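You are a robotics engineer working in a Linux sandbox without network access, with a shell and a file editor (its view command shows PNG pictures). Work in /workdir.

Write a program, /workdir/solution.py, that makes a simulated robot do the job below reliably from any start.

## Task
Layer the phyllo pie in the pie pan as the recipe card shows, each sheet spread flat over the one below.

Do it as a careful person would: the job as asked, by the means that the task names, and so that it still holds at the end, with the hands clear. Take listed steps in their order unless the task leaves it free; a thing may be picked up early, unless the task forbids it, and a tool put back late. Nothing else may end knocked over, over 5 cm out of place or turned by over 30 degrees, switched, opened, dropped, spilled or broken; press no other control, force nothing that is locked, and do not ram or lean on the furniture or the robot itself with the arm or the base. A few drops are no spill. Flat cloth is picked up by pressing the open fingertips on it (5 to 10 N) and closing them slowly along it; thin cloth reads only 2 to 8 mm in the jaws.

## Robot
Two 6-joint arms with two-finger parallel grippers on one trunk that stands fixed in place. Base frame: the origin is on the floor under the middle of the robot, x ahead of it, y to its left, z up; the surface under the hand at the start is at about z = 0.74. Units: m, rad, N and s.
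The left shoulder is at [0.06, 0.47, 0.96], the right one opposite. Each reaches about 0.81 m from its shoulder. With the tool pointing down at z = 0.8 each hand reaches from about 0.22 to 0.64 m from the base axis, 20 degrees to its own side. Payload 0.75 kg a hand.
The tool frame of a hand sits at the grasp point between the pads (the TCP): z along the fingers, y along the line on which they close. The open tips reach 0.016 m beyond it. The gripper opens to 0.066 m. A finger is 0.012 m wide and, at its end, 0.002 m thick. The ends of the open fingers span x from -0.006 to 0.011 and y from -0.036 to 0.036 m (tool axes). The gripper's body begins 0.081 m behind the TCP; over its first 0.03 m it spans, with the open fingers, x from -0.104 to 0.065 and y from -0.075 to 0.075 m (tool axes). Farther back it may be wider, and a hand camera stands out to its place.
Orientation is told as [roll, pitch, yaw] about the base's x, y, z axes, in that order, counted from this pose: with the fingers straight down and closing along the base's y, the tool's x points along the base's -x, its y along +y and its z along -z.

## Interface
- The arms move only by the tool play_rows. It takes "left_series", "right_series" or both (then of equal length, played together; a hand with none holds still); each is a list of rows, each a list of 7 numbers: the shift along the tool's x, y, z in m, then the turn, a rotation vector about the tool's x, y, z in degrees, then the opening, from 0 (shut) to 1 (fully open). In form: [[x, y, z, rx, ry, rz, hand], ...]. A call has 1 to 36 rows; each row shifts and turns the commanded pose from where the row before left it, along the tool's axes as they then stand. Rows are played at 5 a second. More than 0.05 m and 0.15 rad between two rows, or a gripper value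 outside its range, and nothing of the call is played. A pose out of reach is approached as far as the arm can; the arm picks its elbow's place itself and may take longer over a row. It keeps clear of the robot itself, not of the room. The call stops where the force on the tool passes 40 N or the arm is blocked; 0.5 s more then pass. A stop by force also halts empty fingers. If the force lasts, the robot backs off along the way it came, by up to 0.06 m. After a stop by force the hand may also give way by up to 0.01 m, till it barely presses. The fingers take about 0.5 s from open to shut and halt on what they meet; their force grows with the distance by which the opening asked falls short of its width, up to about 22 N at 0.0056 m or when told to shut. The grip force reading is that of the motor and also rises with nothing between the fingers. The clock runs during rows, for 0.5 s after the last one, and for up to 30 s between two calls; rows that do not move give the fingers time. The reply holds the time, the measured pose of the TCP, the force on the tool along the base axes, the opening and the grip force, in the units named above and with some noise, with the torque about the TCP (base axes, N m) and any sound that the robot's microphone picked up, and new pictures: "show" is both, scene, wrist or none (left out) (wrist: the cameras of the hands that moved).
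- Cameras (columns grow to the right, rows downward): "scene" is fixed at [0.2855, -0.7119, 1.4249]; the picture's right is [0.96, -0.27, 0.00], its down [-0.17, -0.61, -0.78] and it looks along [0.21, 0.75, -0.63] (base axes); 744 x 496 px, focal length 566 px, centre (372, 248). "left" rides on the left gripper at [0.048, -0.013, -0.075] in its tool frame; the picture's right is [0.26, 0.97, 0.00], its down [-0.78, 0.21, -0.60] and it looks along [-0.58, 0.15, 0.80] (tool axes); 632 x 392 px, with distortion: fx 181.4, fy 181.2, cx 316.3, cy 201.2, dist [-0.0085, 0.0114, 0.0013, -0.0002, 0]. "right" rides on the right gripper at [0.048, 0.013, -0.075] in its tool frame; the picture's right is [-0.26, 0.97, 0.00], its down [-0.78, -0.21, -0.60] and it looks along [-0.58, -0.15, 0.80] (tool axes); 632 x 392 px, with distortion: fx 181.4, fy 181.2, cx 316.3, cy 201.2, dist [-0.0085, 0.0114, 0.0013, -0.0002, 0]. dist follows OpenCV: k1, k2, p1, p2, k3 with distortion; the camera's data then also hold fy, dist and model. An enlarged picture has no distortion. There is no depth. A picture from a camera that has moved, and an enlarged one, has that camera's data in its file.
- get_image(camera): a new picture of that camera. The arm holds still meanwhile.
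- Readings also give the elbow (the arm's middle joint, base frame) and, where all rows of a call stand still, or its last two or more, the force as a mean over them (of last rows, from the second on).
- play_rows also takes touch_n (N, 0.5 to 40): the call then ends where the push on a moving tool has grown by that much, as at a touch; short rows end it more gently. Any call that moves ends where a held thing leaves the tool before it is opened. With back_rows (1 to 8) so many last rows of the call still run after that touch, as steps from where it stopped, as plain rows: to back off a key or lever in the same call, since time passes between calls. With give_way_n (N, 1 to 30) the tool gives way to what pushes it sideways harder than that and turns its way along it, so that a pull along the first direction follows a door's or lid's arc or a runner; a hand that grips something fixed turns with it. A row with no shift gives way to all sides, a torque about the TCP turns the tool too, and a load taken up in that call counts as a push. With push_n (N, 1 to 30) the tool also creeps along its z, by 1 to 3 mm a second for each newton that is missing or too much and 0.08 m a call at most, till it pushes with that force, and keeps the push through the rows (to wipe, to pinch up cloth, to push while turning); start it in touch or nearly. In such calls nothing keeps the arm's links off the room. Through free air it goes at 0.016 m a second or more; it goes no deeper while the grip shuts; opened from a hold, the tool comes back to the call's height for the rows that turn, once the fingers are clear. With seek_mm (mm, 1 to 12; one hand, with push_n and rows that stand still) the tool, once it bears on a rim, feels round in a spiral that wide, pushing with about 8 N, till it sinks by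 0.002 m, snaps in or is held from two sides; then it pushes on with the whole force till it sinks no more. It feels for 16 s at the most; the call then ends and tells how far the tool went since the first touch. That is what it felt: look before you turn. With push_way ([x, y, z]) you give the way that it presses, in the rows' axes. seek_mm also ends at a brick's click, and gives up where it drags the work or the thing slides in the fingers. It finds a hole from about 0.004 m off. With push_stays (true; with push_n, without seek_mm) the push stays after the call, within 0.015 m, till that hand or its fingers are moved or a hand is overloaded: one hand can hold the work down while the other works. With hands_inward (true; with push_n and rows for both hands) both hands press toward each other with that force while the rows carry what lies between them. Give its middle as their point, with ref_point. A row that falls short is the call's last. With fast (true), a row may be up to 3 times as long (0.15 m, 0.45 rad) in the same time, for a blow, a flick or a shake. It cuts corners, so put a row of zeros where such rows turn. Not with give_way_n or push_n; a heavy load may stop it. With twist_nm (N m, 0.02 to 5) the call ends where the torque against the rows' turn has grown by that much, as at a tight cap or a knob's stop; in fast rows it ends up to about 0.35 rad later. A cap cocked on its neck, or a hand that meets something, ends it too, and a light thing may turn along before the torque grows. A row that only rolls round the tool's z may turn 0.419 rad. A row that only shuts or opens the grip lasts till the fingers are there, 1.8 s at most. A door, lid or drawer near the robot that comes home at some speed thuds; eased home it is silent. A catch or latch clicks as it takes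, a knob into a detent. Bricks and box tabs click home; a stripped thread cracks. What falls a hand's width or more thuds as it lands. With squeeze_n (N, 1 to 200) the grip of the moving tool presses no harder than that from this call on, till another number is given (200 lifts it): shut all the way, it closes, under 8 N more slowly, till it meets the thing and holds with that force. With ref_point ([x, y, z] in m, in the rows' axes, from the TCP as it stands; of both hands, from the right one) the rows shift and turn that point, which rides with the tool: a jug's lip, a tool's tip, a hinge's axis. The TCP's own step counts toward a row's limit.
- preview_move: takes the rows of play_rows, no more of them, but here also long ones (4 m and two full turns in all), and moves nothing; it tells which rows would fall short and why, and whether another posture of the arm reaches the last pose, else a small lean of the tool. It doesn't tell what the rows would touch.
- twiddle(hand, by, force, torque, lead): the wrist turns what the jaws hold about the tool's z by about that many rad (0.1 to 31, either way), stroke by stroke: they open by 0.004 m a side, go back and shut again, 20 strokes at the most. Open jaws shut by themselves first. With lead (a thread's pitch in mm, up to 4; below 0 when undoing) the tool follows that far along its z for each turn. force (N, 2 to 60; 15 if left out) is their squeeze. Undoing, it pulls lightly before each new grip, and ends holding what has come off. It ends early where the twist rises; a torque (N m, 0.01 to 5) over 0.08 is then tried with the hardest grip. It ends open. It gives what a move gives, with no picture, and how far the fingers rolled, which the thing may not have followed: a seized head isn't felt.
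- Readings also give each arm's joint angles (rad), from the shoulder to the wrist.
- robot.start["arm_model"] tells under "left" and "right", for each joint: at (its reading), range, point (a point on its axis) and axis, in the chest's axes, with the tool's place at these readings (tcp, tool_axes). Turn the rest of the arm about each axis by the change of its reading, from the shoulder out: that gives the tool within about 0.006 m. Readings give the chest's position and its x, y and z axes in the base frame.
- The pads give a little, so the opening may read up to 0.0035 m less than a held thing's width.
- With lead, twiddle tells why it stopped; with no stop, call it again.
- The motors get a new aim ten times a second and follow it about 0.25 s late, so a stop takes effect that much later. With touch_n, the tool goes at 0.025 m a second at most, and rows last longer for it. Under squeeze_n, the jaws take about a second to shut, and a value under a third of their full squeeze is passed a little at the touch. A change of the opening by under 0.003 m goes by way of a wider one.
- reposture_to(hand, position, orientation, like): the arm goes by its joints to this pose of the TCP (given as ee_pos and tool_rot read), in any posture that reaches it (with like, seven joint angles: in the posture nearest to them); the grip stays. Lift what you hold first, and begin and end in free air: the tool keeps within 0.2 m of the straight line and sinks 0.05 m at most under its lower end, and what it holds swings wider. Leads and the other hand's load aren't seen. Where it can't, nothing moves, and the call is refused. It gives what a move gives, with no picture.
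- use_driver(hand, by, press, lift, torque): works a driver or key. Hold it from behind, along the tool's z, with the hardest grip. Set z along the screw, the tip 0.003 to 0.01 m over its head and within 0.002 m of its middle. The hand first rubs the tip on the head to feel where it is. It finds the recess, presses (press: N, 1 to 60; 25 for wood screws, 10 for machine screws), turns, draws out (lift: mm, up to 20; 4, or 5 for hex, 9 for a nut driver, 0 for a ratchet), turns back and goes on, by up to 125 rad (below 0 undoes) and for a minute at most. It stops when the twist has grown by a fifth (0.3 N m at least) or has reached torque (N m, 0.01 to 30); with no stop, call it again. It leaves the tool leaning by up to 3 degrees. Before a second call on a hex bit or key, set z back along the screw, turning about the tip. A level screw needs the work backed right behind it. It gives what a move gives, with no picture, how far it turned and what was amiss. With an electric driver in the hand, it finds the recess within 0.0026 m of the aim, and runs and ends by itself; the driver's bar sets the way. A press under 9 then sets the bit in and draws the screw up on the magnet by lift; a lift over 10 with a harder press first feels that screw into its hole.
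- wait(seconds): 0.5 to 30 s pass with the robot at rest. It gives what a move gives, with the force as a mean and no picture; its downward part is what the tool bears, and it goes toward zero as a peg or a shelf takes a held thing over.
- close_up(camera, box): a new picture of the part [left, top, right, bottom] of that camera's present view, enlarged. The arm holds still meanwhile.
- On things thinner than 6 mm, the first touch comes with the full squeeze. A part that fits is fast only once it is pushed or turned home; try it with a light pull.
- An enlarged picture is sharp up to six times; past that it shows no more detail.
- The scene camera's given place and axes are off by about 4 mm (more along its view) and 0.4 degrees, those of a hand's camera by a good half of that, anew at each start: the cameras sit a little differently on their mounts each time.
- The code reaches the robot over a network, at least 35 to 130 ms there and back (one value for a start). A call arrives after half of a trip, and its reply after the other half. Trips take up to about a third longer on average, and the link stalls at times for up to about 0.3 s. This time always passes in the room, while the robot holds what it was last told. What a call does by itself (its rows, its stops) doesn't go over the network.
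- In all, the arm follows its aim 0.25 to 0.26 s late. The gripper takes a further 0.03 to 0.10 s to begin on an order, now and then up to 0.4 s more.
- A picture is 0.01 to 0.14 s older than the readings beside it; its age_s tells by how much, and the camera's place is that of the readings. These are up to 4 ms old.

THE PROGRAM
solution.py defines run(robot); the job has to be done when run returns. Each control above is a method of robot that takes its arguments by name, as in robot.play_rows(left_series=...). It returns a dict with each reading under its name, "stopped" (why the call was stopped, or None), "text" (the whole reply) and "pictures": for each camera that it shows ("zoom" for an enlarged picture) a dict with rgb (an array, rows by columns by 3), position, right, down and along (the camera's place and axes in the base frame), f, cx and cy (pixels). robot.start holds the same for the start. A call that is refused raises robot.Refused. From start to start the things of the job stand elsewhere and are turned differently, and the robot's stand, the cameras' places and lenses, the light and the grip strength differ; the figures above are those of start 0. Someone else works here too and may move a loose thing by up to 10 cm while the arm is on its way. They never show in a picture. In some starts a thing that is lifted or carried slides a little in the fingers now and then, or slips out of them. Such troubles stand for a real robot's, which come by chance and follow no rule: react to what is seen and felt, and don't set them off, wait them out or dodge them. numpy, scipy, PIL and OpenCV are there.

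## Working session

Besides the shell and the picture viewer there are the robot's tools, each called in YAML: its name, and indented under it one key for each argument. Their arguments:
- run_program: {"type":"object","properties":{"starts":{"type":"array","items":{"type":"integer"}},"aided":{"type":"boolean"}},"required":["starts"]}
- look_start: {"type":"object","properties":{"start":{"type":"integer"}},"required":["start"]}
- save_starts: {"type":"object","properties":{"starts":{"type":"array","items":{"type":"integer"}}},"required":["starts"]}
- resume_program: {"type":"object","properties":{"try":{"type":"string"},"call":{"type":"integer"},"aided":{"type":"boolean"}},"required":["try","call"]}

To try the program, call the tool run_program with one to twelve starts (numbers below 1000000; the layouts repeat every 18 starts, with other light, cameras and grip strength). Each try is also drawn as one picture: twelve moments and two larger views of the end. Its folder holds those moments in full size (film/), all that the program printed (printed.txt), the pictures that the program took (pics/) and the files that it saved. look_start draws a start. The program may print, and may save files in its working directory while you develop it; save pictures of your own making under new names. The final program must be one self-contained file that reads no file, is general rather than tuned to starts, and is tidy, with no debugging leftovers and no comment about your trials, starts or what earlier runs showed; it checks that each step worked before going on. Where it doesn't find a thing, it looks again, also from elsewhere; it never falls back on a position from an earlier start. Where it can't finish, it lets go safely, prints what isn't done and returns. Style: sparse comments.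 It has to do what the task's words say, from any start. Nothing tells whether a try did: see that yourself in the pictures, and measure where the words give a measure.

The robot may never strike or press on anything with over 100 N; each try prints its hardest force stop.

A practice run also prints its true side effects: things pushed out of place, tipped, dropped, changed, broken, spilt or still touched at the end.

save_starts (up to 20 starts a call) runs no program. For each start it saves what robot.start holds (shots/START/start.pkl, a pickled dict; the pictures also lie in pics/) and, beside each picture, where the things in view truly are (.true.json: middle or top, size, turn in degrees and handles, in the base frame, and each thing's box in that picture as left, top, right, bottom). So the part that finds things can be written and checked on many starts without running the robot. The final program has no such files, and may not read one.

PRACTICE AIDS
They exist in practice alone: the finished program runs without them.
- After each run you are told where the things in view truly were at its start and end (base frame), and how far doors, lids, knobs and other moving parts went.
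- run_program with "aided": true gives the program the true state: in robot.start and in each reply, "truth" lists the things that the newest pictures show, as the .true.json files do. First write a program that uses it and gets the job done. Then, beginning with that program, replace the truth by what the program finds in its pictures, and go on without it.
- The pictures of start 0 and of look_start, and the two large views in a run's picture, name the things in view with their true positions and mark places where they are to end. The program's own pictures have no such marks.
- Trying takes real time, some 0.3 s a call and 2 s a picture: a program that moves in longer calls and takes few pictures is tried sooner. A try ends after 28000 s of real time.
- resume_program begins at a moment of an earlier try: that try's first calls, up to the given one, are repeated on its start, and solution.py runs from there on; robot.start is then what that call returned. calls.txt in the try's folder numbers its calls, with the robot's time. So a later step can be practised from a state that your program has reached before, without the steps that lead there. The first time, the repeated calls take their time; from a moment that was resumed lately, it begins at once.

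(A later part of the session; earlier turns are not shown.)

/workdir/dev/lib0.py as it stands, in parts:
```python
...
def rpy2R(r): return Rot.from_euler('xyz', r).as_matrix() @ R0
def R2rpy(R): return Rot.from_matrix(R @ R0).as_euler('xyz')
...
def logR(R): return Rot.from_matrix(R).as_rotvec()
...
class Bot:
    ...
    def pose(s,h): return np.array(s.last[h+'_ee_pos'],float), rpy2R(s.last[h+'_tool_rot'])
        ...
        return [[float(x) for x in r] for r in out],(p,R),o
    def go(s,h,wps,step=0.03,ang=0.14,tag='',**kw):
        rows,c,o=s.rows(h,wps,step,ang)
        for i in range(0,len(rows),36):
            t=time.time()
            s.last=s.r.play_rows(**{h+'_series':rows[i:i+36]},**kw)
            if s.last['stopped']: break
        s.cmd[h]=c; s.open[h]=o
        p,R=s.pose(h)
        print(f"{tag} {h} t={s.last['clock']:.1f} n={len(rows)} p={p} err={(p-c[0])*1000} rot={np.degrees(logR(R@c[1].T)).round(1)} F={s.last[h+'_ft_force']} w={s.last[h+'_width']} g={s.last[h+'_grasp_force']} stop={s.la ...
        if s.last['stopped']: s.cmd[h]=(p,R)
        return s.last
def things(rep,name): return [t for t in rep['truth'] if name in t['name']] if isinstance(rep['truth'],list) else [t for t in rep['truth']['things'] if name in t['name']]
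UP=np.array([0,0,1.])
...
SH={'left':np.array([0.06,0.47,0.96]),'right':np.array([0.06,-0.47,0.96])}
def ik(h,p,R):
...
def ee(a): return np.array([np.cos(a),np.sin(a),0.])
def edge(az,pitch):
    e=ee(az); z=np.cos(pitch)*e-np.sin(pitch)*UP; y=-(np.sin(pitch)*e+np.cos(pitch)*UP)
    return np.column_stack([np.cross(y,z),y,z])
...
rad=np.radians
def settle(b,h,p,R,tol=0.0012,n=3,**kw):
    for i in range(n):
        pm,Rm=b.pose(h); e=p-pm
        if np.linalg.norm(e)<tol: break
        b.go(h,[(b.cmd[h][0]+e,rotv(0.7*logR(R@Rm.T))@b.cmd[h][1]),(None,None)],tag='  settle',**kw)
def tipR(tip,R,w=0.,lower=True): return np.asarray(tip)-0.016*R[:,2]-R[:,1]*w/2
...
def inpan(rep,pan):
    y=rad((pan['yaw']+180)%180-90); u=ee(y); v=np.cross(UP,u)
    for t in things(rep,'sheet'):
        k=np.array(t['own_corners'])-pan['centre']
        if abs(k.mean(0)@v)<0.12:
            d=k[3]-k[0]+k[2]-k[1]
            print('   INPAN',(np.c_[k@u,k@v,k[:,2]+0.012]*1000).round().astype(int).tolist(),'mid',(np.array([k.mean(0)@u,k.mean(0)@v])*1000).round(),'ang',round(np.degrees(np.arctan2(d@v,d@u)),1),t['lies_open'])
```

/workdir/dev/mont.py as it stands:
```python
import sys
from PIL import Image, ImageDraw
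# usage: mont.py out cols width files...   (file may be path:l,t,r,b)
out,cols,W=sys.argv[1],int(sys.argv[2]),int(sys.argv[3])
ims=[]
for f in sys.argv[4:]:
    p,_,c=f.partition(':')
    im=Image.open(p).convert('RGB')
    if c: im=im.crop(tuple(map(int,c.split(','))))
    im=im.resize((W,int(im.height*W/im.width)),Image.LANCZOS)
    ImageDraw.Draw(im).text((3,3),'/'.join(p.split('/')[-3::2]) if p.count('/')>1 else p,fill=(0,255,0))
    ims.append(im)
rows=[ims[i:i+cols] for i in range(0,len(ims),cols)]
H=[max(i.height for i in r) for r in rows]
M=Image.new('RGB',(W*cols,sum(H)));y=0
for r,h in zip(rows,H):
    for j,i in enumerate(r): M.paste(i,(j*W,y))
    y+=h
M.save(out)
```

```bash
cd /workdir; for r in 006_start0 006_start13; do echo == $r; grep -v "^ *\[0\." runs/$r/printed.txt | sed 's/  */ /g' | cut -c1-230 | head -40; done
```

```text
== 006_start0
 left t=2.4 n=9 p=[0.3614 0.4491 1.0496] err=[ 1.4 -0.9 -0.4] rot=[-0.2 -0. 0.2] F=[4.7, 0.2, 0.4] w=0.066 g=0.1 stop=None
 right t=4.7 n=6 p=[ 0.3613 -0.1398 0.9113] err=[-2.1752 1.4117 3.8542] rot=[0.6 0.1 0.1] F=[0.6, 1.7, 1.4] w=0.0503 g=0.0 stop=None
 right t=6.6 n=7 p=[ 0.3656 -0.1398 0.7892] err=[ 1.3945 3.2736 11.7542] rot=[ 0.6 -0.1 0.4] F=[-3.7, -1.8, 13.4] w=0.0488 g=0.1 stop=None
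 settle right t=7.6 n=2 p=[ 0.3653 -0.1385 0.7886] err=[ 2.489 7.8473 22.9083] rot=[ 0.7 -0.7 1.4] F=[-8.7, -8.3, 28.1] w=0.0469 g=0.1 stop=None
 settle right t=8.6 n=2 p=[ 0.3653 -0.1378 0.7883] err=[ 3.5836 13.1209 33.7625] rot=[ 1. -1.2 2.1] F=[-9.5, -5.9, 38.7] w=0.0451 g=0.1 stop=None
 settle right t=10.0 n=2 p=[ 0.3656 -0.1389 0.7889] err=[ 4.9781 17.2945 45.2166] rot=[ 1.4 -2. 3. ] F=[-1.4, 1.3, 16.0] w=0.0482 g=0.1 stop=None
 right t=11.6 n=5 p=[ 0.3667 -0.1402 0.7878] err=[ 0.1029 36.5718 55.5708] rot=[ 3.2 -2.4 4.4] F=[-4.6, 7.4, 25.4] w=0.0482 g=0.1 stop=None
 right t=14.7 n=10 p=[ 0.3689 -0.1521 0.7794] err=[ 6.2212 12.7716 35.5102] rot=[ 1. -1.5 2.3] F=[-2.1, -5.7, 1.5] w=0.0016 g=22.2 stop=None
 right t=19.3 n=20 p=[ 0.4106 -0.1446 1.1201] err=[-7.888 7.6655 24.6452] rot=[ 0.1 -2.3 1.9] F=[-2.8, -2.9, -0.8] w=0.0016 g=22.2 stop=None
 right t=22.2 n=12 p=[ 0.4118 -0.1523 1.1089] err=[-5.5939 7.0389 13.4452] rot=[-0.8 -1.1 2.6] F=[5.3, 5.2, 3.2] w=0.0016 g=22.1 stop=None
ik [48. 22. 0. 82. 14. 12. 75.] 0.495
 right t=25.4 n=13 p=[0.4698 0.0157 1.0882] err=[-11.9179 4.8109 26.4381] rot=[-0.1 -1.6 1.7] F=[0.0, 1.4, 1.3] w=0.0016 g=21.6 stop=None
 INPAN [[0, 6, 357], [-31, 147, 268], [-25, 54, 95], [104, -44, 166]] mid [12. 41.] ang -52.1 0.19
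ik [47. 29. 0. 82. 38. 5. 51.] 0.495
 right t=27.0 n=5 p=[0.4832 0.0328 1.0295] err=[-14.4906 9.8746 27.7381] rot=[-0.1 -2.1 2.5] F=[-0.3, -0.4, 1.9] w=0.0016 g=22.4 stop=None
 INPAN [[14, 22, 298], [-18, 158, 204], [-2, 69, 35], [126, -28, 111]] mid [30. 55.] ang -47.5 0.19
ik [48. 29. 0. 87. 15. 9. 74.] 0.478
 right t=28.6 n=5 p=[0.4694 0.0122 0.973 ] err=[-5.2091 6.2453 28.8228] rot=[ 0.8 -2.3 1.8] F=[0.7, 0.3, 0.5] w=0.0016 g=22.4 stop=None
 INPAN [[0, 4, 243], [-36, 145, 156], [-21, 57, 4], [86, -70, 51]] mid [ 7. 34.] ang -57.8 0.19
ik [50. 28. 0. 94. 2. 18. 87.] 0.454
 right t=30.4 n=6 p=[ 0.4255 -0.024 0.899 ] err=[-2.9668 3.9612 11.7433] rot=[-0.9 -1.5 2.1] F=[3.6, 4.0, -1.8] w=0.0016 g=22.1 stop=None
 INPAN [[-42, -28, 172], [-105, 59, 44], [67, 94, 30], [22, -67, 4]] mid [-15. 14.] ang -1.0 0.41
ik [ 52. 27. 0. 103. -1. 20. 92.] 0.422
 right t=32.2 n=6 p=[ 0.3809 -0.06 0.8468] err=[-1.0864 2.2946 12.9436] rot=[-0.8 -1.8 2.2] F=[4.1, 4.8, -2.1] w=0.0016 g=22.2 stop=None
 INPAN [[-87, -60, 121], [-57, -9, 4], [78, 96, 4], [44, -70, 4]] mid [ -6. -11.] ang 19.7 0.62
ik [ 53. 30. 0. 105. -2. 25. 94.] 0.416
 right t=33.6 n=4 p=[ 0.3573 -0.0797 0.8146] err=[ 5.6683 4.7029 24.5649] rot=[ 0.6 -2.7 2. ] F=[-0.6, -0.2, 0.8] w=0.0016 g=21.7 stop=None
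 INPAN [[-111, -78, 89], [-81, -5, 4], [50, 103, 5], [37, -64, 4]] mid [-26. -11.] ang 23.6 0.69
 settle right t=34.5 n=2 p=[ 0.3503 -0.085 0.788 ] err=[ 4.3366 4.1057 22.5298] rot=[ 0.1 -2.4 2.2] F=[0.4, -0.5, 2.0] w=0.0016 g=21.7 stop=None
 settle right t=35.5 n=2 p=[ 0.3498 -0.0848 0.7877] err=[ 2.5049 3.7086 20.1948] rot=[-0. -2.5 2.5] F=[0.3, 1.4, 0.1] w=0.0016 g=21.9 stop=None
 settle right t=36.5 n=2 p=[ 0.3509 -0.0861 0.7876] err=[ 1.7732 2.0115 17.7597] rot=[-0. -2.3 2.4] F=[-0.8, -1.5, 0.1] w=0.0016 g=21.5 stop=None
 right t=38.2 n=3 p=[ 0.3502 -0.087 0.7872] err=[ 1.0732 1.1115 17.3597] rot=[-0.2 -1.8 2. ] F=[-1.4, -1.1, -0.1] w=0.026 g=0.0 stop=None
 INPAN [[-113, -99, 48], [-82, 6, 4], [41, 102, 4], [39, -64, 4]] mid [-29. -14.] ang 25.6 0.74
 right t=41.2 n=12 p=[ 0.3302 -0.1091 0.9269] err=[-3.1938 -1.5599 7.0597] rot=[-1.1 -1.3 1.9] F=[0.6, -0.3, -3.5] w=0.026 g=0.0 stop=None
 INPAN [[-125, -107, 13], [-81, 5, 4], [41, 103, 4], [42, -64, 4]] mid [-31. -15.] ang 26.0 0.76
 right t=43.9 n=10 p=[ 0.3748 -0.1948 1.0198] err=[-5.2 5.2 19.8] rot=[ 0.1 -1.6 1.7] F=[-3.2, -3.6, -2.7] w=0.026 g=0.0 stop=None
 right t=45.5 n=5 p=[ 0.3458 -0.161 0.9263] err=[-1.6283 2.2291 18.8542] rot=[ 0.2 -1.4 2.3] F=[-3.2, -4.7, -0.4] w=0.0503 g=0.1 stop=None
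 right t=47.4 n=7 p=[ 0.3521 -0.1606 0.8012] err=[ 4.0136 4.5177 23.7542] rot=[ 0.4 -1.9 2.1] F=[0.1, 1.3, 1.1] w=0.0503 g=0.0 stop=None
 settle right t=48.4 n=2 p=[ 0.3504 -0.1652 0.7772] err=[ 6.3272 4.4354 23.5083] rot=[ 0.1 -2.3 2.4] F=[0.4, -0.7, 3.0] w=0.0503 g=0.1 stop=None
 settle right t=49.4 n=2 p=[ 0.3467 -0.1657 0.7754] err=[ 4.9407 3.8531 21.4625] rot=[-0. -2.3 2.3] F=[-1.4, -3.1, 1.5] w=0.0503 g=0.1 stop=None
== 006_start13
 left t=1.6 n=5 p=[0.3613 0.4486 1.0482] err=[ 1.3 -1.4 -1.8] rot=[-0.3 0.6 0.1] F=[5.2, -0.6, 1.9] w=0.066 g=0.0 stop=None
 right t=4.1 n=9 p=[ 0.3224 -0.0654 0.9007] err=[ 1.3262 0.3356 -6.7458] rot=[-0.7 0.4 -0.3] F=[3.4, 8.2, -0.6] w=0.0515 g=0.0 stop=None
 right t=6.1 n=7 p=[ 0.3225 -0.0643 0.7823] err=[-0.2238 2.5659 4.8542] rot=[ 0.5 0. -0. ] F=[-2.3, -2.7, 2.3] w=0.0499 g=0.1 stop=None
 settle right t=7.1 n=2 p=[ 0.3229 -0.0647 0.7771] err=[-0.0475 4.7318 4.5083] rot=[ 0.8 -0.2 0.1] F=[-0.8, -1.9, 2.0] w=0.0499 g=0.1 stop=None
 settle right t=8.1 n=2 p=[ 0.3223 -0.067 0.7757] err=[-0.4713 4.5976 2.7625] rot=[ 0.7 -0.2 0.3] F=[-0.2, 3.3, 0.2] w=0.0499 g=0.1 stop=None
 settle right t=9.1 n=2 p=[ 0.3229 -0.0683 0.7757] err=[-0.2951 3.1635 1.0166] rot=[ 0.5 -0.2 0.2] F=[0.4, -1.9, 0.1] w=0.0499 g=0.1 stop=None
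 right t=10.3 n=3 p=[ 0.3316 -0.0747 0.7722] err=[-6.7298 4.7615 -4.2292] rot=[-0.3 0.2 0.2] F=[-0.2, 5.9, -1.1] w=0.05 g=0.1 stop=None
 right t=12.8 n=10 p=[ 0.3289 -0.0748 0.7842] err=[ 0.4961 -2.9833 -3.8898] rot=[-0.5 0.2 0.2] F=[-0.6, -2.8, -1.8] w=0.0 g=26.1 stop=None
 right t=17.1 n=18 p=[ 0.4058 -0.0728 1.0766] err=[-10.7836 -1.3006 -18.8548] rot=[-0.8 -2.1 0.1] F=[-2.7, -4.6, -1.1] w=0.0 g=25.7 stop=None
 right t=18.1 n=20 p=[ 0.4057 -0.0753 1.0753] err=[-11.4233 1.5185 -20.1548] rot=[-34.2 -3.2 92.2] F=[-1.2, -1.2, 0.4] w=0.0 g=25.6 stop=None
ik [ 61. 60. 0. 13. -20. 44. 111.] 0.616
 right t=22.1 n=17 p=[ 0.211 -0.0797 0.9302] err=[-249.8457 -235.9298 -125.0741] rot=[-34.7 -2.5 91.8] F=[3.8, 4.1, -0.7] w=0.0 g=25.9 stop=None
ik [ 60. 66. 0. 13. -21. 38. 113.] 0.618
 right t=23.7 n=5 p=[ 0.2246 -0.0825 0.8817] err=[-251.7668 -247.4838 -115.3084] rot=[-34.1 -3.9 91.8] F=[0.3, 0.8, 2.6] w=0.0 g=26.6 stop=None
ik [ 61. 67. 0. 17. -18. 44. 112.] 0.605
 right t=25.1 n=4 p=[ 0.2526 -0.1153 0.8432] err=[-205.774 -276.3244 -99.3098] rot=[-33.6 -4. 91.9] F=[1.3, 0.4, 2.7] w=0.0 g=26.0 stop=None
ik [ 63. 57. 0. 40. -15. 46. 114.] 0.587
 right t=26.6 n=5 p=[ 0.2926 -0.1705 0.8119] err=[-121.7317 -310.5602 -75.3567] rot=[-33.6 -2.9 92. ] F=[2.2, 2.0, -1.0] w=0.0 g=25.8 stop=None
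ik [ 65. 52. 0. 55. -13. 45. 116.] 0.562
 right t=28.5 n=6 p=[ 0.3442 -0.2279 0.7999] err=[ -20.8359 -337.8084 -33.9564] rot=[-33.7 -4. 91.8] F=[0.3, 1.2, 1.6] w=0.0 g=25.9 stop=None
ik [ 66. 54. 0. 57. -9. 50. 115.] 0.559
 right t=29.9 n=4 p=[ 0.3802 -0.2691 0.7814] err=[ 47.3302 -359.6299 -8.6351] rot=[-33.5 -3.9 91.8] F=[1.5, 0.8, 3.2] w=0.0 g=25.9 stop=None
 settle right t=31.8 n=14 p=[ 0.3034 -0.2921 0.7579] err=[ 17.8604 -742.2599 -40.7702] rot=[-51.8 -11.1 125.7] F=[-4.2, -0.4, 6.0] w=0.0007 g=2.2 stop=stopped in row 7 (right hand): the force on the tool passed its limit at 57 N (
 settle right t=35.2 n=14 p=[0.3234 0.0879 0.7807] err=[-9.4698 -2.6299 -9.3351] rot=[-1.9 -0.1 2.3] F=[-4.0, -9.1, 1.0] w=0.0 g=0.1 stop=None
 settle right t=36.6 n=4 p=[0.3298 0.0947 0.7814] err=[-12.5396 1.5401 -17.9702] rot=[-2.2 0.4 2.4] F=[3.2, 6.9, 2.5] w=0.0 g=0.0 stop=None
 right t=38.0 n=3 p=[0.3321 0.0955 0.785 ] err=[-10.2396 2.3401 -14.3702] rot=[-1.9 0.1 2.4] F=[1.3, 4.3, 0.3] w=0.0265 g=0.1 stop=None
 right t=41.0 n=12 p=[0.3168 0.0779 0.9207] err=[ -8.1731 2.7236 -28.6702] rot=[-3.2 0.7 1.8] F=[0.9, 0.4, -2.5] w=0.0268 g=0.1 stop=None
 right t=43.6 n=10 p=[ 0.3826 -0.1864 0.9917] err=[ 2.6 13.6 -8.3] rot=[-1.4 0.6 2.1] F=[4.5, 4.5, -0.1] w=0.0268 g=0.0 stop=None
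 right t=45.5 n=6 p=[ 0.3305 -0.0975 0.9043] err=[-4.5817 4.2238 -3.1458] rot=[-1.2 0.4 2.2] F=[-1.7, -2.0, -0.1] w=0.0495 g=0.1 stop=None
 right t=47.6 n=7 p=[ 0.3332 -0.0984 0.7775] err=[-3.5439 4.4361 0.0542] rot=[-1.1 -0.1 2.4] F=[-0.3, 0.3, 1.8] w=0.0495 g=0.1 stop=None
 settle right t=48.5 n=2 p=[ 0.3379 -0.1031 0.7752] err=[-2.3879 4.1722 -2.1917] rot=[-1.4 0. 2.5] F=[0.3, 2.3, 0.6] w=0.0495 g=0.0 stop=None
 settle right t=49.5 n=2 p=[ 0.3373 -0.1032 0.7746] err=[-1.8318 3.8083 -5.0375] rot=[-1.5 0. 2.3] F=[1.0, 1.8, -0.2] w=0.0495 g=0.1 stop=None
 settle right t=50.5 n=2 p=[ 0.3364 -0.1048 0.7739] err=[-2.1757 1.8444 -8.5834] rot=[-1.8 0.2 2.2] F=[2.2, 3.6, -1.4] w=0.0495 g=0.1 stop=None
 right t=51.7 n=3 p=[ 0.3491 -0.113 0.7744] err=[ -5.2325 0.9452 -11.6292] rot=[-2.3 0.7 2.1] F=[2.0, 2.2, -2.0] w=0.0495 g=0.0 stop=None
 right t=54.3 n=10 p=[ 0.3425 -0.1065 0.7894] err=[-1.8239 -0.091 -8.2898] rot=[-2.3 0.3 2.5] F=[-0.8, -3.0, -1.1] w=0.0014 g=33.6 stop=None
 right t=58.4 n=17 p=[ 0.4144 -0.0945 1.0903] err=[-2.1583 12.8654 -5.1548] rot=[-1.5 -0.1 2.3] F=[-3.3, -4.1, -2.5] w=0.0014 g=33.0 stop=None
 right t=59.6 n=20 p=[ 0.4123 -0.0962 1.0883] err=[-4.8233 16.4472 -7.1548] rot=[-32.3 -1.8 93.4] F=[0.0, -1.0, 0.3] w=0.0014 g=33.2 stop=None
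ik [ 61. 60. 0. 13. -20. 44. 111.] 0.616
 right t=64.0 n=19 p=[ 0.1777 -0.107 0.9417] err=[-283.1457 -263.2298 -113.5741] rot=[-32.9 -0.8 93.1] F=[3.1, 3.9, -1.3] w=0.0014 g=33.4 stop=None
ik [ 60. 66. 0. 13. -21. 38. 113.] 0.618
```

```bash
cd /workdir; R=runs/006_start0/pics; python3 dev/mont.py pics/a.png 4 400 $(ls $R/*_scene.png | tail -n +2 | head -12 | sed 's/$/:170,30,680,480/')
```

```text
(no output)
```

View /workdir/pics/a.png

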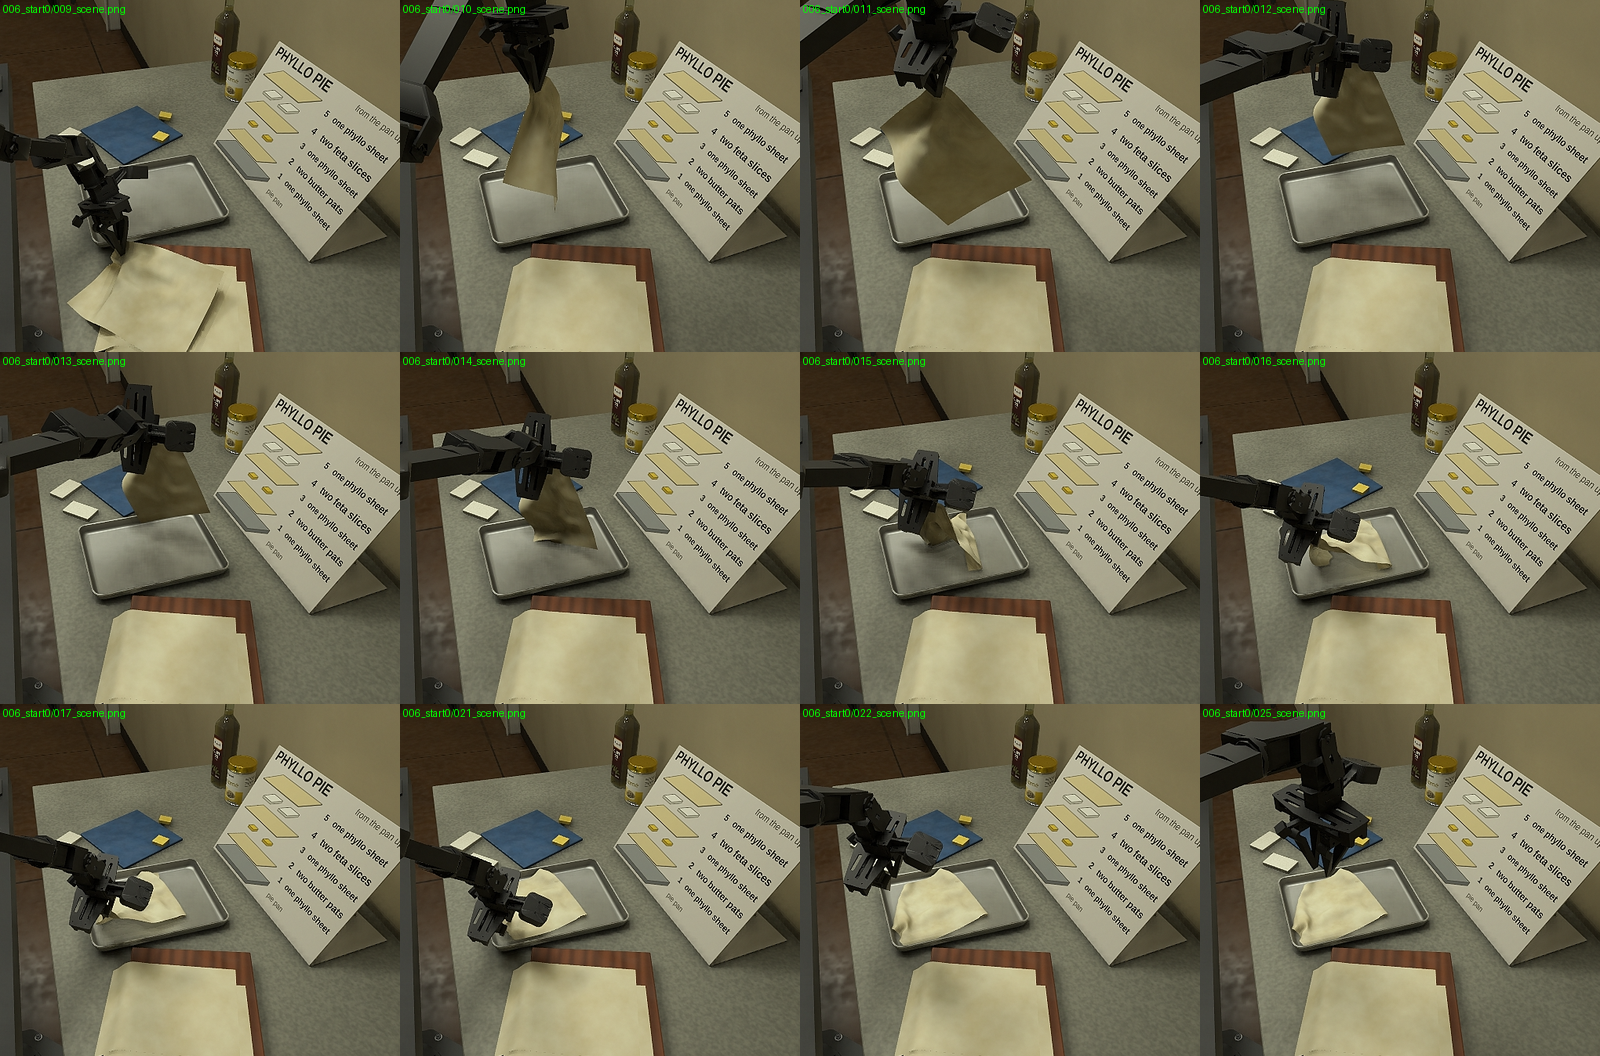

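```bash
cd /workdir; which gcc cc g++ clang; python3 - <<'E'
s=open('dev/lib0.py').read()
a=s.index("    def go(s,h,wps"); b=s.index("def things(")
s=s[:a]+'''    def note(s,rep):
        ex=[l for l in rep['text'].split('\\n') if not l.startswith(('left_','right_','chest','clock','left joints','right joints','pictures','truth'))]
        if ex: print('   MSG',' | '.join(ex)[:400])
        return ex
    def go(s,h,wps,step=0.03,ang=0.14,tag='',quiet=False,**kw):
        rows,c,o=s.rows(h,wps,step,ang)
        show=kw.pop('show',None)
        for i in range(0,len(rows),36):
            if show and i+36>=len(rows): kw['show']=show
            s.last=s.r.play_rows(**{h+'_series':rows[i:i+36]},**kw)
            ex=s.note(s.last)
            if s.last['stopped']: break
        s.cmd[h]=c; s.open[h]=o
        p,R=s.pose(h)
        if not quiet: print(f"{tag} {h[0]} t={s.last['clock']:.1f} p={p} err={((p-c[0])*1000).round()} rot={np.degrees(np.linalg.norm(logR(R@c[1].T))):.1f} F={s.last[h+'_ft_force']} w={s.last[h+'_width']}")
        if s.last['stopped'] or np.linalg.norm(p-c[0])>0.035: s.cmd[h]=(p,R); print('   resync')
        return s.last
    def jump(s,h,p,R):
        q,r=ik(h,p,R)
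        s.last=s.r.reposture_to(hand=h,position=[float(x) for x in p],orientation=[float(x) for x in R2rpy(R)],like=[float(x) for x in q]); s.note(s.last)
        s.cmd[h]=(np.array(p,float),R); pm,Rm=s.pose(h)
        print(f"jump {h[0]} t={s.last['clock']:.1f} err={((pm-p)*1000).round()} rot={np.degrees(np.linalg.norm(logR(R@Rm.T))):.1f} q={np.degrees(s.last[h+'_joint angles']).round()}")
'''+s[b:]
s=s.replace("if np.linalg.norm(e)<tol: break","if np.linalg.norm(e)<tol or np.linalg.norm(e)>0.02 or np.linalg.norm(b.cmd[h][0]+e-p)>0.016: break")
s+='''
def reach(h,p,R,m=0.592):
    d=p-0.1997*R[:,2]-SH[h]; r=np.linalg.norm(d)
    return p-d/r*max(0,r-m)
def topsheet(rep,near):
    return min(things(rep,'sheet'),key=lambda t:np.linalg.norm(np.array(t['centre'])-near))
def pile(rep):
    for t in things(rep,'sheet'):
        k=np.array(t['own_corners']); d=k[3]-k[0]+k[2]-k[1]
        print('      A',k[0],'B',k[1],'mid',t['centre'],'yaw %.1f'%np.degrees(np.arctan2(d[1],d[0])),t['lies_open'])
'''
open('dev/lib0.py','w').write(s)
E
cat > dev/e5.py <<'E'
def run(robot):
    b=Bot(robot); cam=robot.start['pictures']['scene']; H='right'; t0=time.time()
    pan=things(robot.start,'pan')[0]; py=rad((pan['yaw']+180)%180-90); pu=ee(py); pv=np.cross(UP,pu); pc=np.array(pan['centre'])*[1,1,0]
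    b.jump('left',[0.36,0.45,1.05],rpy2R([0,0,rad(-40)]))
    sh=sorted(things(robot.start,'sheet'),key=lambda t:-t['centre'][1])[0]
    k=np.array(sh['own_corners']); d=k[3]-k[0]; y=np.arctan2(d[1],d[0]); K=k[0]*[1,1,0]; u=ee(y); v=np.cross(UP,u)
    R=edge(y,rad(45)); w=0.04
    def P(a,c,z,w): return tipR(K+a*u+c*v+z*UP,R,w)
    b.jump(H,P(-0.015,-0.014,0.88,w),R)
    p=P(-0.012,-0.014,0.75,w)
    b.go(H,[(p+0.03*UP,R,w/0.066),(p,R)],step=0.02); settle(b,H,p,R)
    off=b.cmd[H][0]-b.pose(H)[0]
    b.go(H,[(P(0.015,-0.014,0.75,w)+off,R)],step=0.008)
    b.go(H,[(P(0.02,-0.014,0.78,w)+off,R)],step=0.008); pile(b.last)
    b.go(H,[(P(0.022,-0.089,0.78,w)+off,R)],step=0.008,show='both'); pile(b.last)
    b.go(H,[(P(0.022,-0.089,0.785,0)+off,R,0,4),(None,None,0,2)]); pile(b.last)
    T=K+0.022*u-0.089*v
    R1=edge(y,rad(60))
    b.go(H,[(tipR(T+0.01*u+0.82*UP,R),R),(tipR(T+0.05*u+0.92*UP,R),R),(tipR(T+0.10*u+1.03*UP,R1),R1)],step=0.02,show='both'); pile(b.last)
    Tn=pc-0.10*pu
    for j,(s,h,ph) in enumerate([(0.24,0.28,45),(0.235,0.22,45),(0.20,0.17,50),(0.13,0.12,55),(0.06,0.07,55),(0.0,0.03,55)]):
        R2=edge(py,rad(ph)); p=reach(H,tipR(Tn+s*pu+(0.745+h)*UP,R2),R2)
        b.go(H,[(p,R2)],step=0.015,**({'show':'scene'} if j in (0,2,4) else {})); inpan(b.last,pan)
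    settle(b,H,p,R2)
    b.go(H,[(None,None,0.4,3)]); inpan(b.last,pan)
    b.go(H,[(b.cmd[H][0]-0.025*pu+0.015*UP,None),(b.cmd[H][0]-0.025*pu+0.15*UP,None)],step=0.015,show='both'); inpan(b.last,pan)
    print('real',t0,time.time()-t0)
E
cat dev/lib0.py dev/e5.py > solution.py
```

```text
which: no gcc in (/usr/local/sbin:/usr/local/bin:/usr/sbin:/usr/bin:/sbin:/bin)
which: no cc in (/usr/local/sbin:/usr/local/bin:/usr/sbin:/usr/bin:/sbin:/bin)
which: no g++ in (/usr/local/sbin:/usr/local/bin:/usr/sbin:/usr/bin:/sbin:/bin)
which: no clang in (/usr/local/sbin:/usr/local/bin:/usr/sbin:/usr/bin:/sbin:/bin)
```

run_program:
  starts: [0,8,9]
  aided: true

```text
start 0: the program ran to its end; ended at 36 s after 19 calls; force stops 0; side effects: none; picture: runs/007_start0/film.png
truly, at the start (base frame, m): half phyllo sheet middle [0.427, -0.329, 0.77], its own corners [[0.341, -0.206, 0.763], [0.284, -0.375, 0.763], [0.513, -0.452, 0.77], [0.57, -0.283, 0.77]], 100% lying open; half phyllo sheet middle [0.438, -0.296, 0.77], its own corners [[0.352, -0.173, 0.762], [0.295, -0.342, 0.763], [0.524, -0.419, 0.771], [0.581, -0.25, 0.77]], 100% lying open; half phyllo sheet middle [0.449, -0.263, 0.77], its own corners [[0.363, -0.14, 0.762], [0.306, -0.309, 0.764], [0.536, -0.386, 0.771], [0.592, -0.217, 0.77]], 100% lying open; butter pat middle [0.549, 0.219, 0.753], turned -139.0 degrees; butter pat middle [0.591, 0.322, 0.749], turned 65.0 degrees; feta slice middle [0.332, 0.189, 0.745], turned 46.0 degrees; feta slice middle [0.307, 0.293, 0.745], turned -49.0 degrees; pie pan middle [0.462, -0.002, 0.752], turned -89.0 degrees; filling board middle [0.48, 0.271, 0.744], turned -65.0 degrees; dough board middle [0.457, -0.302, 0.755], turned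 -109.0 degrees
truly, at the end (base frame, m): half phyllo sheet middle [0.427, -0.329, 0.77], its own corners [[0.341, -0.206, 0.763], [0.284, -0.375, 0.763], [0.513, -0.452, 0.77], [0.57, -0.283, 0.77]], 100% lying open; half phyllo sheet middle [0.438, -0.296, 0.77], its own corners [[0.352, -0.174, 0.761], [0.295, -0.342, 0.763], [0.524, -0.419, 0.771], [0.581, -0.25, 0.77]], 100% lying open; half phyllo sheet middle [0.41, 0.017, 0.758], its own corners [[0.366, 0.062, 0.746], [0.346, -0.087, 0.759], [0.359, 0.104, 0.753], [0.458, 0.12, 0.774]], 48% lying open; butter pat middle [0.549, 0.219, 0.753], turned -139.0 degrees; butter pat middle [0.591, 0.322, 0.749], turned 65.0 degrees; feta slice middle [0.332, 0.189, 0.745], turned 46.0 degrees; feta slice middle [0.307, 0.293, 0.745], turned -49.0 degrees; pie pan middle [0.46, -0.002, 0.752], turned -89.0 degrees; filling board middle [0.48, 0.271, 0.744], turned -65.0 degrees; dough board middle [0.457, -0.302, 0.755], turned -109.0 degrees
, -0.296, 0.77] yaw -18.5 1.0
      A [ 0.365 -0.144  0.786] B [ 0.31  -0.313  0.785] mid [0.451, -0.265, 0.772] yaw -17.8 1.0
 r t=15.6 p=[ 0.3477 -0.2243  0.8043] err=[-1. -1. -2.] rot=0.2 F=[1.3, 0.7, 1.3] w=0.0012
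      A [ 0.341 -0.206  0.763] B [ 0.284 -0.375  0.763] mid [0.427, -0.329, 0.77] yaw -18.6 1.0
      A [ 0.352 -0.174  0.761] B [ 0.295 -0.342  0.764] mid [0.438, -0.296, 0.77] yaw -18.5 1.0
      A [ 0.37  -0.142  0.796] B [ 0.312 -0.31   0.794] mid [0.451, -0.263, 0.774] yaw -18.8 1.0
 r t=19.2 p=[ 0.4418 -0.2607  1.0364] err=[-1. -0. -7.] rot=0.8 F=[-3.5, -2.1, -1.2] w=0.0012
      A [ 0.341 -0.206  0.763] B [ 0.284 -0.375  0.763] mid [0.427, -0.329, 0.77] yaw -18.6 1.0
      A [ 0.352 -0.174  0.761] B [ 0.295 -0.342  0.763] mid [0.438, -0.296, 0.77] yaw -18.5 1.0
      A [ 0.448 -0.177  1.033] B [ 0.42  -0.35   1.037] mid [0.44, -0.266, 0.914] yaw -171.3 0.09
 r t=23.3 p=[ 0.5544 -0.0416  1.0068] err=[ -3.  -2. -11.] rot=1.2 F=[-6.8, -8.2, -2.9] w=0.0012
   INPAN [[61, 32, 260], [81, -129, 269], [101, -133, 27], [112, 32, 22]] mid [ 88. -50.] ang -2.6 0.18
 r t=24.7 p=[ 0.5629 -0.029   0.9574] err=[ -2.  -4. -10.] rot=1.6 F=[-4.3, -5.1, 0.5] w=0.0012
   INPAN [[69, 43, 198], [80, -113, 208], [79, -108, 15], [132, 56, 13]] mid [ 90. -31.] ang 16.0 0.25
 r t=26.1 p=[ 0.5434 -0.0118  0.9166] err=[-1. -2. -8.] rot=1.1 F=[-1.7, -2.9, 0.7] w=0.0012
   INPAN [[28, 28, 146], [40, -80, 163], [5, 44, 8], [88, 108, 18]] mid [40. 25.] ang 83.2 0.35
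 r t=27.8 p=[ 0.4785 -0.0066  0.8522] err=[ -4.  -5. -26.] rot=2.9 F=[6.2, 9.0, -1.7] w=0.0012
   INPAN [[-28, 39, 69], [-35, -52, 65], [-35, 96, 6], [107, 87, 64]] mid [ 2. 42.] ang 55.6 0.44
 r t=29.6 p=[ 0.41   -0.0104  0.8049] err=[ -3.  -8. -23.] rot=2.5 F=[3.8, 7.5, -2.3] w=0.0012
   INPAN [[-67, 51, 7], [-58, -66, 4], [-52, 108, 18], [82, 86, 61]] mid [-24.  45.] ang 53.4 0.46
 r t=31.2 p=[ 0.3501 -0.01    0.7711] err=[ -3.  -6. -17.] rot=2.1 F=[2.5, 5.9, -2.6] w=0.0012
   INPAN [[-133, 65, 4], [-85, -51, 4], [-98, 109, 18], [11, 120, 58]] mid [-76.  61.] ang 58.5 0.44
 r t=32.7 p=[ 0.3508 -0.0099  0.7714] err=[ -2.  -6. -17.] rot=1.8 F=[0.5, 3.1, -2.7] w=0.0268
   INPAN [[-95, 76, 5], [-113, -81, 12], [-101, 108, 14], [25, 99, 63]] mid [-71.  50.] ang 58.1 0.47
 r t=35.7 p=[ 0.3254 -0.0072  0.9164] err=[ -2.  -3. -22.] rot=2.7 F=[0.6, 0.4, -3.0] w=0.0268
   INPAN [[-95, 66, 6], [-117, -83, 19], [-101, 108, 13], [-2, 122, 34]] mid [-79.  53.] ang 66.1 0.48
real 1797950554.562428 112.07498145103455

start 8: the program ran to its end; ended at 37 s after 19 calls; force stops 0; side effects: none; picture: runs/007_start8/film.png
truly, at the start (base frame, m): half phyllo sheet middle [0.522, -0.358, 0.77], its own corners [[0.407, -0.262, 0.763], [0.397, -0.44, 0.763], [0.639, -0.454, 0.77], [0.649, -0.276, 0.77]], 100% lying open; half phyllo sheet middle [0.524, -0.323, 0.77], its own corners [[0.41, -0.228, 0.762], [0.399, -0.405, 0.763], [0.641, -0.419, 0.771], [0.651, -0.241, 0.77]], 100% lying open; half phyllo sheet middle [0.526, -0.288, 0.77], its own corners [[0.411, -0.193, 0.762], [0.401, -0.37, 0.764], [0.643, -0.384, 0.771], [0.653, -0.206, 0.77]], 100% lying open; butter pat middle [0.358, 0.191, 0.75], turned -44.0 degrees; butter pat middle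 [0.405, 0.131, 0.753], turned -3.0 degrees; feta slice middle [0.404, 0.354, 0.75], turned 81.0 degrees; feta slice middle [0.526, 0.308, 0.753], turned -128.0 degrees; pie pan middle [0.506, -0.039, 0.752], turned -92.0 degrees; dough board middle [0.544, -0.324, 0.755], turned -93.0 degrees; filling board middle [0.469, 0.234, 0.744], turned -81.0 degrees
truly, at the end (base frame, m): half phyllo sheet middle [0.522, -0.358, 0.77], its own corners [[0.407, -0.262, 0.763], [0.397, -0.44, 0.763], [0.639, -0.454, 0.77], [0.649, -0.276, 0.77]], 100% lying open; half phyllo sheet middle [0.524, -0.323, 0.77], its own corners [[0.41, -0.228, 0.761], [0.399, -0.405, 0.764], [0.641, -0.419, 0.771], [0.651, -0.241, 0.77]], 100% lying open; half phyllo sheet middle [0.493, -0.055, 0.745], its own corners [[0.385, 0.048, 0.747], [0.371, -0.129, 0.746], [0.613, -0.148, 0.744], [0.515, -0.067, 0.744]], 91% lying open; butter pat middle [0.358, 0.191, 0.75], turned -44.0 degrees; butter pat middle [0.405, 0.131, 0.753], turned -3.0 degrees; feta slice middle [0.404, 0.354, 0.75], turned 81.0 degrees; feta slice middle [0.526, 0.308, 0.753], turned -128.0 degrees; pie pan middle [0.506, -0.039, 0.752], turned -92.0 degrees; filling board middle [0.469, 0.234, 0.744], turned -81.0 degrees; dough board middle [0.544, -0.324, 0.755], turned -93.0 degrees; recipe card middle [0.816, -0.031, 0.873], turned -90.0 degrees
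77] yaw -3.3 1.0
      A [ 0.413 -0.193  0.787] B [ 0.402 -0.37   0.784] mid [0.527, -0.288, 0.772] yaw -3.2 1.0
 r t=16.8 p=[ 0.4181 -0.2806  0.8017] err=[-0. -0. -4.] rot=0.8 F=[1.2, 1.0, 0.5] w=0.0015
      A [ 0.407 -0.262  0.763] B [ 0.397 -0.44   0.763] mid [0.522, -0.358, 0.77] yaw -3.3 1.0
      A [ 0.41  -0.228  0.762] B [ 0.399 -0.405  0.764] mid [0.524, -0.323, 0.77] yaw -3.2 1.0
      A [ 0.417 -0.194  0.799] B [ 0.403 -0.37   0.796] mid [0.526, -0.289, 0.774] yaw -3.3 1.0
 r t=20.5 p=[ 0.516  -0.2879  1.0358] err=[-4.  0. -8.] rot=1.0 F=[-5.5, -2.9, -2.2] w=0.0015
      A [ 0.407 -0.262  0.763] B [ 0.397 -0.44   0.763] mid [0.522, -0.358, 0.77] yaw -3.3 1.0
      A [ 0.41  -0.228  0.761] B [ 0.399 -0.405  0.764] mid [0.524, -0.323, 0.77] yaw -3.2 1.0
      A [ 0.494 -0.206  1.033] B [ 0.554 -0.366  1.046] mid [0.535, -0.294, 0.92] yaw -28.0 0.16
 r t=24.1 p=[ 0.5923 -0.082   1.0051] err=[ -4.  -1. -12.] rot=1.6 F=[-7.5, -6.8, -1.6] w=0.0015
   INPAN [[56, 36, 253], [44, -100, 240], [151, -128, 38], [87, 1, 20]] mid [ 84. -48.] ang -24.6 0.29
 r t=25.6 p=[ 0.603  -0.0708  0.9601] err=[-2. -3. -7.] rot=1.0 F=[-0.3, 1.0, 3.0] w=0.0015
   INPAN [[72, 52, 209], [49, -78, 184], [178, -120, 0], [88, -31, 14]] mid [ 97. -44.] ang -40.5 0.33
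 r t=27.0 p=[ 0.5849 -0.0555  0.9137] err=[ -1.  -3. -11.] rot=1.5 F=[-6.5, -7.4, -0.7] w=0.0015
   INPAN [[77, 74, 173], [53, -96, 154], [185, -94, 20], [115, -17, 41]] mid [108. -33.] ang -27.5 0.51
 r t=28.9 p=[ 0.5231 -0.0452  0.8502] err=[ -4.  -5. -28.] rot=2.6 F=[7.3, 8.3, -1.5] w=0.0015
   INPAN [[15, 83, 108], [13, -96, 111], [164, -82, 9], [112, -8, 46]] mid [ 76. -26.] ang -17.3 0.73
 r t=30.7 p=[ 0.4526 -0.0433  0.8048] err=[ -4.  -6. -23.] rot=2.5 F=[4.3, 6.6, -2.8] w=0.0015
   INPAN [[-53, 81, 65], [-56, -96, 67], [157, -105, 15], [69, -32, 4]] mid [ 29. -38.] ang -20.0 0.82
 r t=32.3 p=[ 0.3944 -0.0409  0.7698] err=[ -2.  -6. -18.] rot=1.9 F=[2.4, 5.0, -2.9] w=0.0015
   INPAN [[-118, 82, 26], [-127, -94, 22], [112, -104, 4], [11, -28, 4]] mid [-31. -36.] ang -18.0 0.89
 r t=33.6 p=[ 0.3939 -0.0405  0.7696] err=[ -3.  -5. -19.] rot=1.8 F=[2.6, 5.2, -2.0] w=0.0265
   INPAN [[-122, 83, 14], [-131, -94, 13], [112, -105, 4], [10, -28, 4]] mid [-33. -36.] ang -18.0 0.91
 r t=36.6 p=[ 0.3683 -0.0381  0.9141] err=[ -4.  -4. -24.] rot=2.6 F=[0.6, 0.4, -2.9] w=0.0265
   INPAN [[-124, 83, 7], [-132, -95, 6], [111, -105, 4], [10, -28, 4]] mid [-34. -36.] ang -17.8 0.91
real 1797950551.0218058 114.60296750068665

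start 9: the program ran to its end; ended at 41 s after 19 calls; force stops 0; side effects: none; picture: runs/007_start9/film.png
truly, at the start (base frame, m): half phyllo sheet middle [0.419, -0.274, 0.77], its own corners [[0.321, -0.162, 0.763], [0.283, -0.336, 0.763], [0.519, -0.387, 0.77], [0.557, -0.213, 0.77]], 100% lying open; half phyllo sheet middle [0.427, -0.24, 0.77], its own corners [[0.328, -0.128, 0.762], [0.29, -0.302, 0.763], [0.527, -0.353, 0.771], [0.564, -0.179, 0.77]], 100% lying open; half phyllo sheet middle [0.434, -0.206, 0.77], its own corners [[0.336, -0.094, 0.762], [0.298, -0.267, 0.764], [0.534, -0.319, 0.771], [0.572, -0.145, 0.77]], 100% lying open; butter pat middle [0.422, 0.287, 0.753], turned 123.0 degrees; butter pat middle [0.341, 0.454, 0.749], turned 131.0 degrees; feta slice middle [0.561, 0.405, 0.75], turned 12.0 degrees; feta slice middle [0.541, 0.29, 0.753], turned 178.0 degrees; pie pan middle [0.492, 0.047, 0.752], turned -89.0 degrees; filling board middle [0.45, 0.359, 0.744], turned -75.0 degrees; dough board middle [0.446, -0.244, 0.755], turned -102.0 degrees
truly, at the end (base frame, m): half phyllo sheet middle [0.419, -0.275, 0.77], its own corners [[0.32, -0.162, 0.765], [0.283, -0.336, 0.765], [0.52, -0.387, 0.77], [0.557, -0.213, 0.77]], 100% lying open; half phyllo sheet middle [0.445, -0.273, 0.77], its own corners [[0.313, -0.202, 0.769], [0.337, -0.378, 0.769], [0.576, -0.344, 0.762], [0.553, -0.168, 0.77]], 100% lying open; half phyllo sheet middle [0.45, -0.02, 0.76], its own corners [[0.45, 0.093, 0.747], [0.562, 0.048, 0.744], [0.506, -0.085, 0.74], [0.363, -0.023, 0.755]], 68% lying open; butter pat middle [0.422, 0.287, 0.753], turned 123.0 degrees; butter pat middle [0.341, 0.454, 0.749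], turned 131.0 degrees; feta slice middle [0.561, 0.405, 0.75], turned 12.0 degrees; feta slice middle [0.541, 0.29, 0.753], turned 178.0 degrees; pie pan middle [0.491, 0.047, 0.752], turned -89.0 degrees; filling board middle [0.45, 0.359, 0.744], turned -75.0 degrees; dough board middle [0.446, -0.244, 0.755], turned -102.0 degrees; recipe card middle [0.759, -0.056, 0.873], turned -90.0 degrees
69] mid [0.445, -0.273, 0.771] yaw 8.2 1.0
      A [ 0.323 -0.173  0.813] B [ 0.332 -0.343  0.771] mid [0.44, -0.238, 0.773] yaw 8.9 1.0
 r t=16.2 p=[ 0.3282 -0.1795  0.8079] err=[-1. -1. -3.] rot=0.5 F=[1.5, 1.4, 0.4] w=0.0014
      A [ 0.32  -0.162  0.765] B [ 0.283 -0.336  0.765] mid [0.419, -0.275, 0.77] yaw -12.1 1.0
      A [ 0.313 -0.202  0.769] B [ 0.337 -0.378  0.769] mid [0.445, -0.273, 0.77] yaw 8.1 1.0
      A [ 0.319 -0.175  0.818] B [ 0.33  -0.343  0.771] mid [0.438, -0.238, 0.774] yaw 9.1 1.0
 r t=19.9 p=[ 0.4251 -0.2058  1.0332] err=[ -4.  -1. -11.] rot=1.5 F=[-2.7, -2.9, -2.7] w=0.0014
      A [ 0.32  -0.162  0.765] B [ 0.283 -0.336  0.765] mid [0.42, -0.275, 0.77] yaw -12.1 1.0
      A [ 0.313 -0.202  0.769] B [ 0.337 -0.378  0.769] mid [0.445, -0.273, 0.77] yaw 8.1 1.0
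      A [ 0.42  -0.198  1.047] B [ 0.409 -0.356  0.966] mid [0.451, -0.226, 0.904] yaw 47.5 0.26
 r t=23.5 p=[ 0.5533 -0.033   0.9919] err=[ -3.  -2. -11.] rot=1.4 F=[-5.7, -9.2, -1.5] w=0.0014
   INPAN [[52, -76, 263], [45, -158, 117], [103, -119, 0], [60, -12, 41]] mid [ 65. -91.] ang 57.4 0.2
 r t=24.9 p=[ 0.5603 -0.0218  0.9481] err=[-1. -4. -8.] rot=1.3 F=[-3.6, -5.4, 0.1] w=0.0014
   INPAN [[60, -65, 219], [49, -151, 73], [97, -109, 0], [-48, -67, 37]] mid [ 40. -98.] ang 146.4 0.31
 r t=26.4 p=[ 0.5392 -0.0067  0.9071] err=[-2. -2. -8.] rot=1.0 F=[-5.1, -7.9, -0.3] w=0.0014
   INPAN [[40, -50, 180], [27, -150, 39], [85, -123, 0], [-44, -64, 4]] mid [ 27. -97.] ang 156.8 0.36
 r t=28.0 p=[0.4952 0.0193 0.8695] err=[-1. -3. -5.] rot=0.6 F=[-0.5, -0.5, 1.9] w=0.0014
   INPAN [[-6, -22, 141], [47, -145, 30], [64, -134, 0], [-17, -58, 5]] mid [ 22. -90.] ang -77.5 0.38
 r t=29.6 p=[0.4408 0.0458 0.8235] err=[-2. -0. -5.] rot=0.7 F=[1.2, 2.2, 2.6] w=0.0014
   INPAN [[-60, 6, 95], [50, -106, 23], [71, -109, 0], [-71, -72, 4]] mid [ -2. -70.] ang -83.3 0.43
 r t=31.2 p=[0.3799 0.039  0.7692] err=[ -3.  -6. -19.] rot=2.1 F=[3.9, 9.9, -2.6] w=0.0014
   INPAN [[-121, 0, 41], [-39, -94, 67], [18, -133, 0], [-129, -70, 13]] mid [-68. -74.] ang -66.2 0.4
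 r t=37.5 p=[0.3789 0.0385 0.7692] err=[ -4.  -7. -19.] rot=2.2 F=[2.1, 3.4, -0.8] w=0.026
   INPAN [[-117, -1, 49], [-22, -107, 31], [14, -128, 0], [-135, -71, 18]] mid [-65. -77.] ang -79.2 0.47
 r t=40.5 p=[0.3548 0.0415 0.9103] err=[ -3.  -3. -28.] rot=3.0 F=[-0.4, 0.7, -2.6] w=0.0262
   INPAN [[-41, 47, 8], [70, 0, 4], [12, -132, 0], [-130, -68, 15]] mid [-22. -38.] ang -120.9 0.68
real 1797950551.0236924 137.57180380821228
```

```bash
cd /workdir; grep -h MSG runs/007_*/printed.txt | sort | uniq -c | cut -c1-300; grep -h -A12 "^jump" runs/007_start9/printed.txt | cut -c1-150 | head -22; python3 dev/mont.py pics/a.png 5 330 $(ls runs/007_start0/pics/*_scene.png | tail -5 | sed 's/$/:200,30,640,450/') $(ls runs/007_start8/pics/*_scene.png | tail -5| sed 's/$/:140,20,500,330/') $(ls runs/007_start9/pics/*_scene.png | tail -5| sed 's/$/:220,20,600,330/')
```

```text
jump l t=1.8 err=[ 0. -1. -6.] rot=1.3 q=[  4. -10.   0. 104.  -0.  87. -36.]
jump r t=3.6 err=[ -0.  -3. -13.] rot=1.8 q=[ 72.  23.   0. 103. -52.  63.  23.]
 r t=5.8 p=[ 0.3226 -0.111   0.7701] err=[-1. -5. -5.] rot=1.4 F=[-1.2, -4.0, 3.1] w=0.0402
  settle r t=6.9 p=[ 0.324  -0.1074  0.7716] err=[-2. -7. -9.] rot=1.8 F=[-1.5, -2.9, 0.0] w=0.0402
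  settle r t=7.9 p=[ 0.3236 -0.1056  0.7724] err=[ -2.  -7. -12.] rot=1.9 F=[-0.6, -2.1, -1.2] w=0.0402
  settle r t=8.9 p=[ 0.3244 -0.1039  0.7733] err=[ -2.  -5. -14.] rot=1.8 F=[1.5, 4.3, -3.2] w=0.0402
 r t=10.3 p=[ 0.3478 -0.1149  0.7756] err=[ -4.  -8. -14.] rot=2.0 F=[-0.7, -1.1, -1.8] w=0.0402
 r t=11.8 p=[ 0.3525 -0.1134  0.8044] err=[ -5.  -6. -15.] rot=2.0 F=[1.3, 2.0, -4.1] w=0.0402
      A [ 0.319 -0.162  0.768] B [ 0.282 -0.336  0.765] mid [0.419, -0.274, 0.77] yaw -12.1 1.0
      A [ 0.33  -0.132  0.787] B [ 0.289 -0.301  0.767] mid [0.427, -0.24, 0.771] yaw -11.8 1.0
      A [ 0.341 -0.099  0.801] B [ 0.297 -0.267  0.77 ] mid [0.434, -0.206, 0.772] yaw -11.8 1.0
 r t=14.4 p=[ 0.3408 -0.183   0.8107] err=[-2. -2. -9.] rot=1.5 F=[1.9, 4.0, -4.1] w=0.0402
      A [ 0.32  -0.162  0.764] B [ 0.283 -0.336  0.765] mid [0.42, -0.275, 0.77] yaw -12.1 1.0
      A [ 0.315 -0.204  0.786] B [ 0.336 -0.377  0.769] mid [0.445, -0.273, 0.771] yaw 8.2 1.0
```

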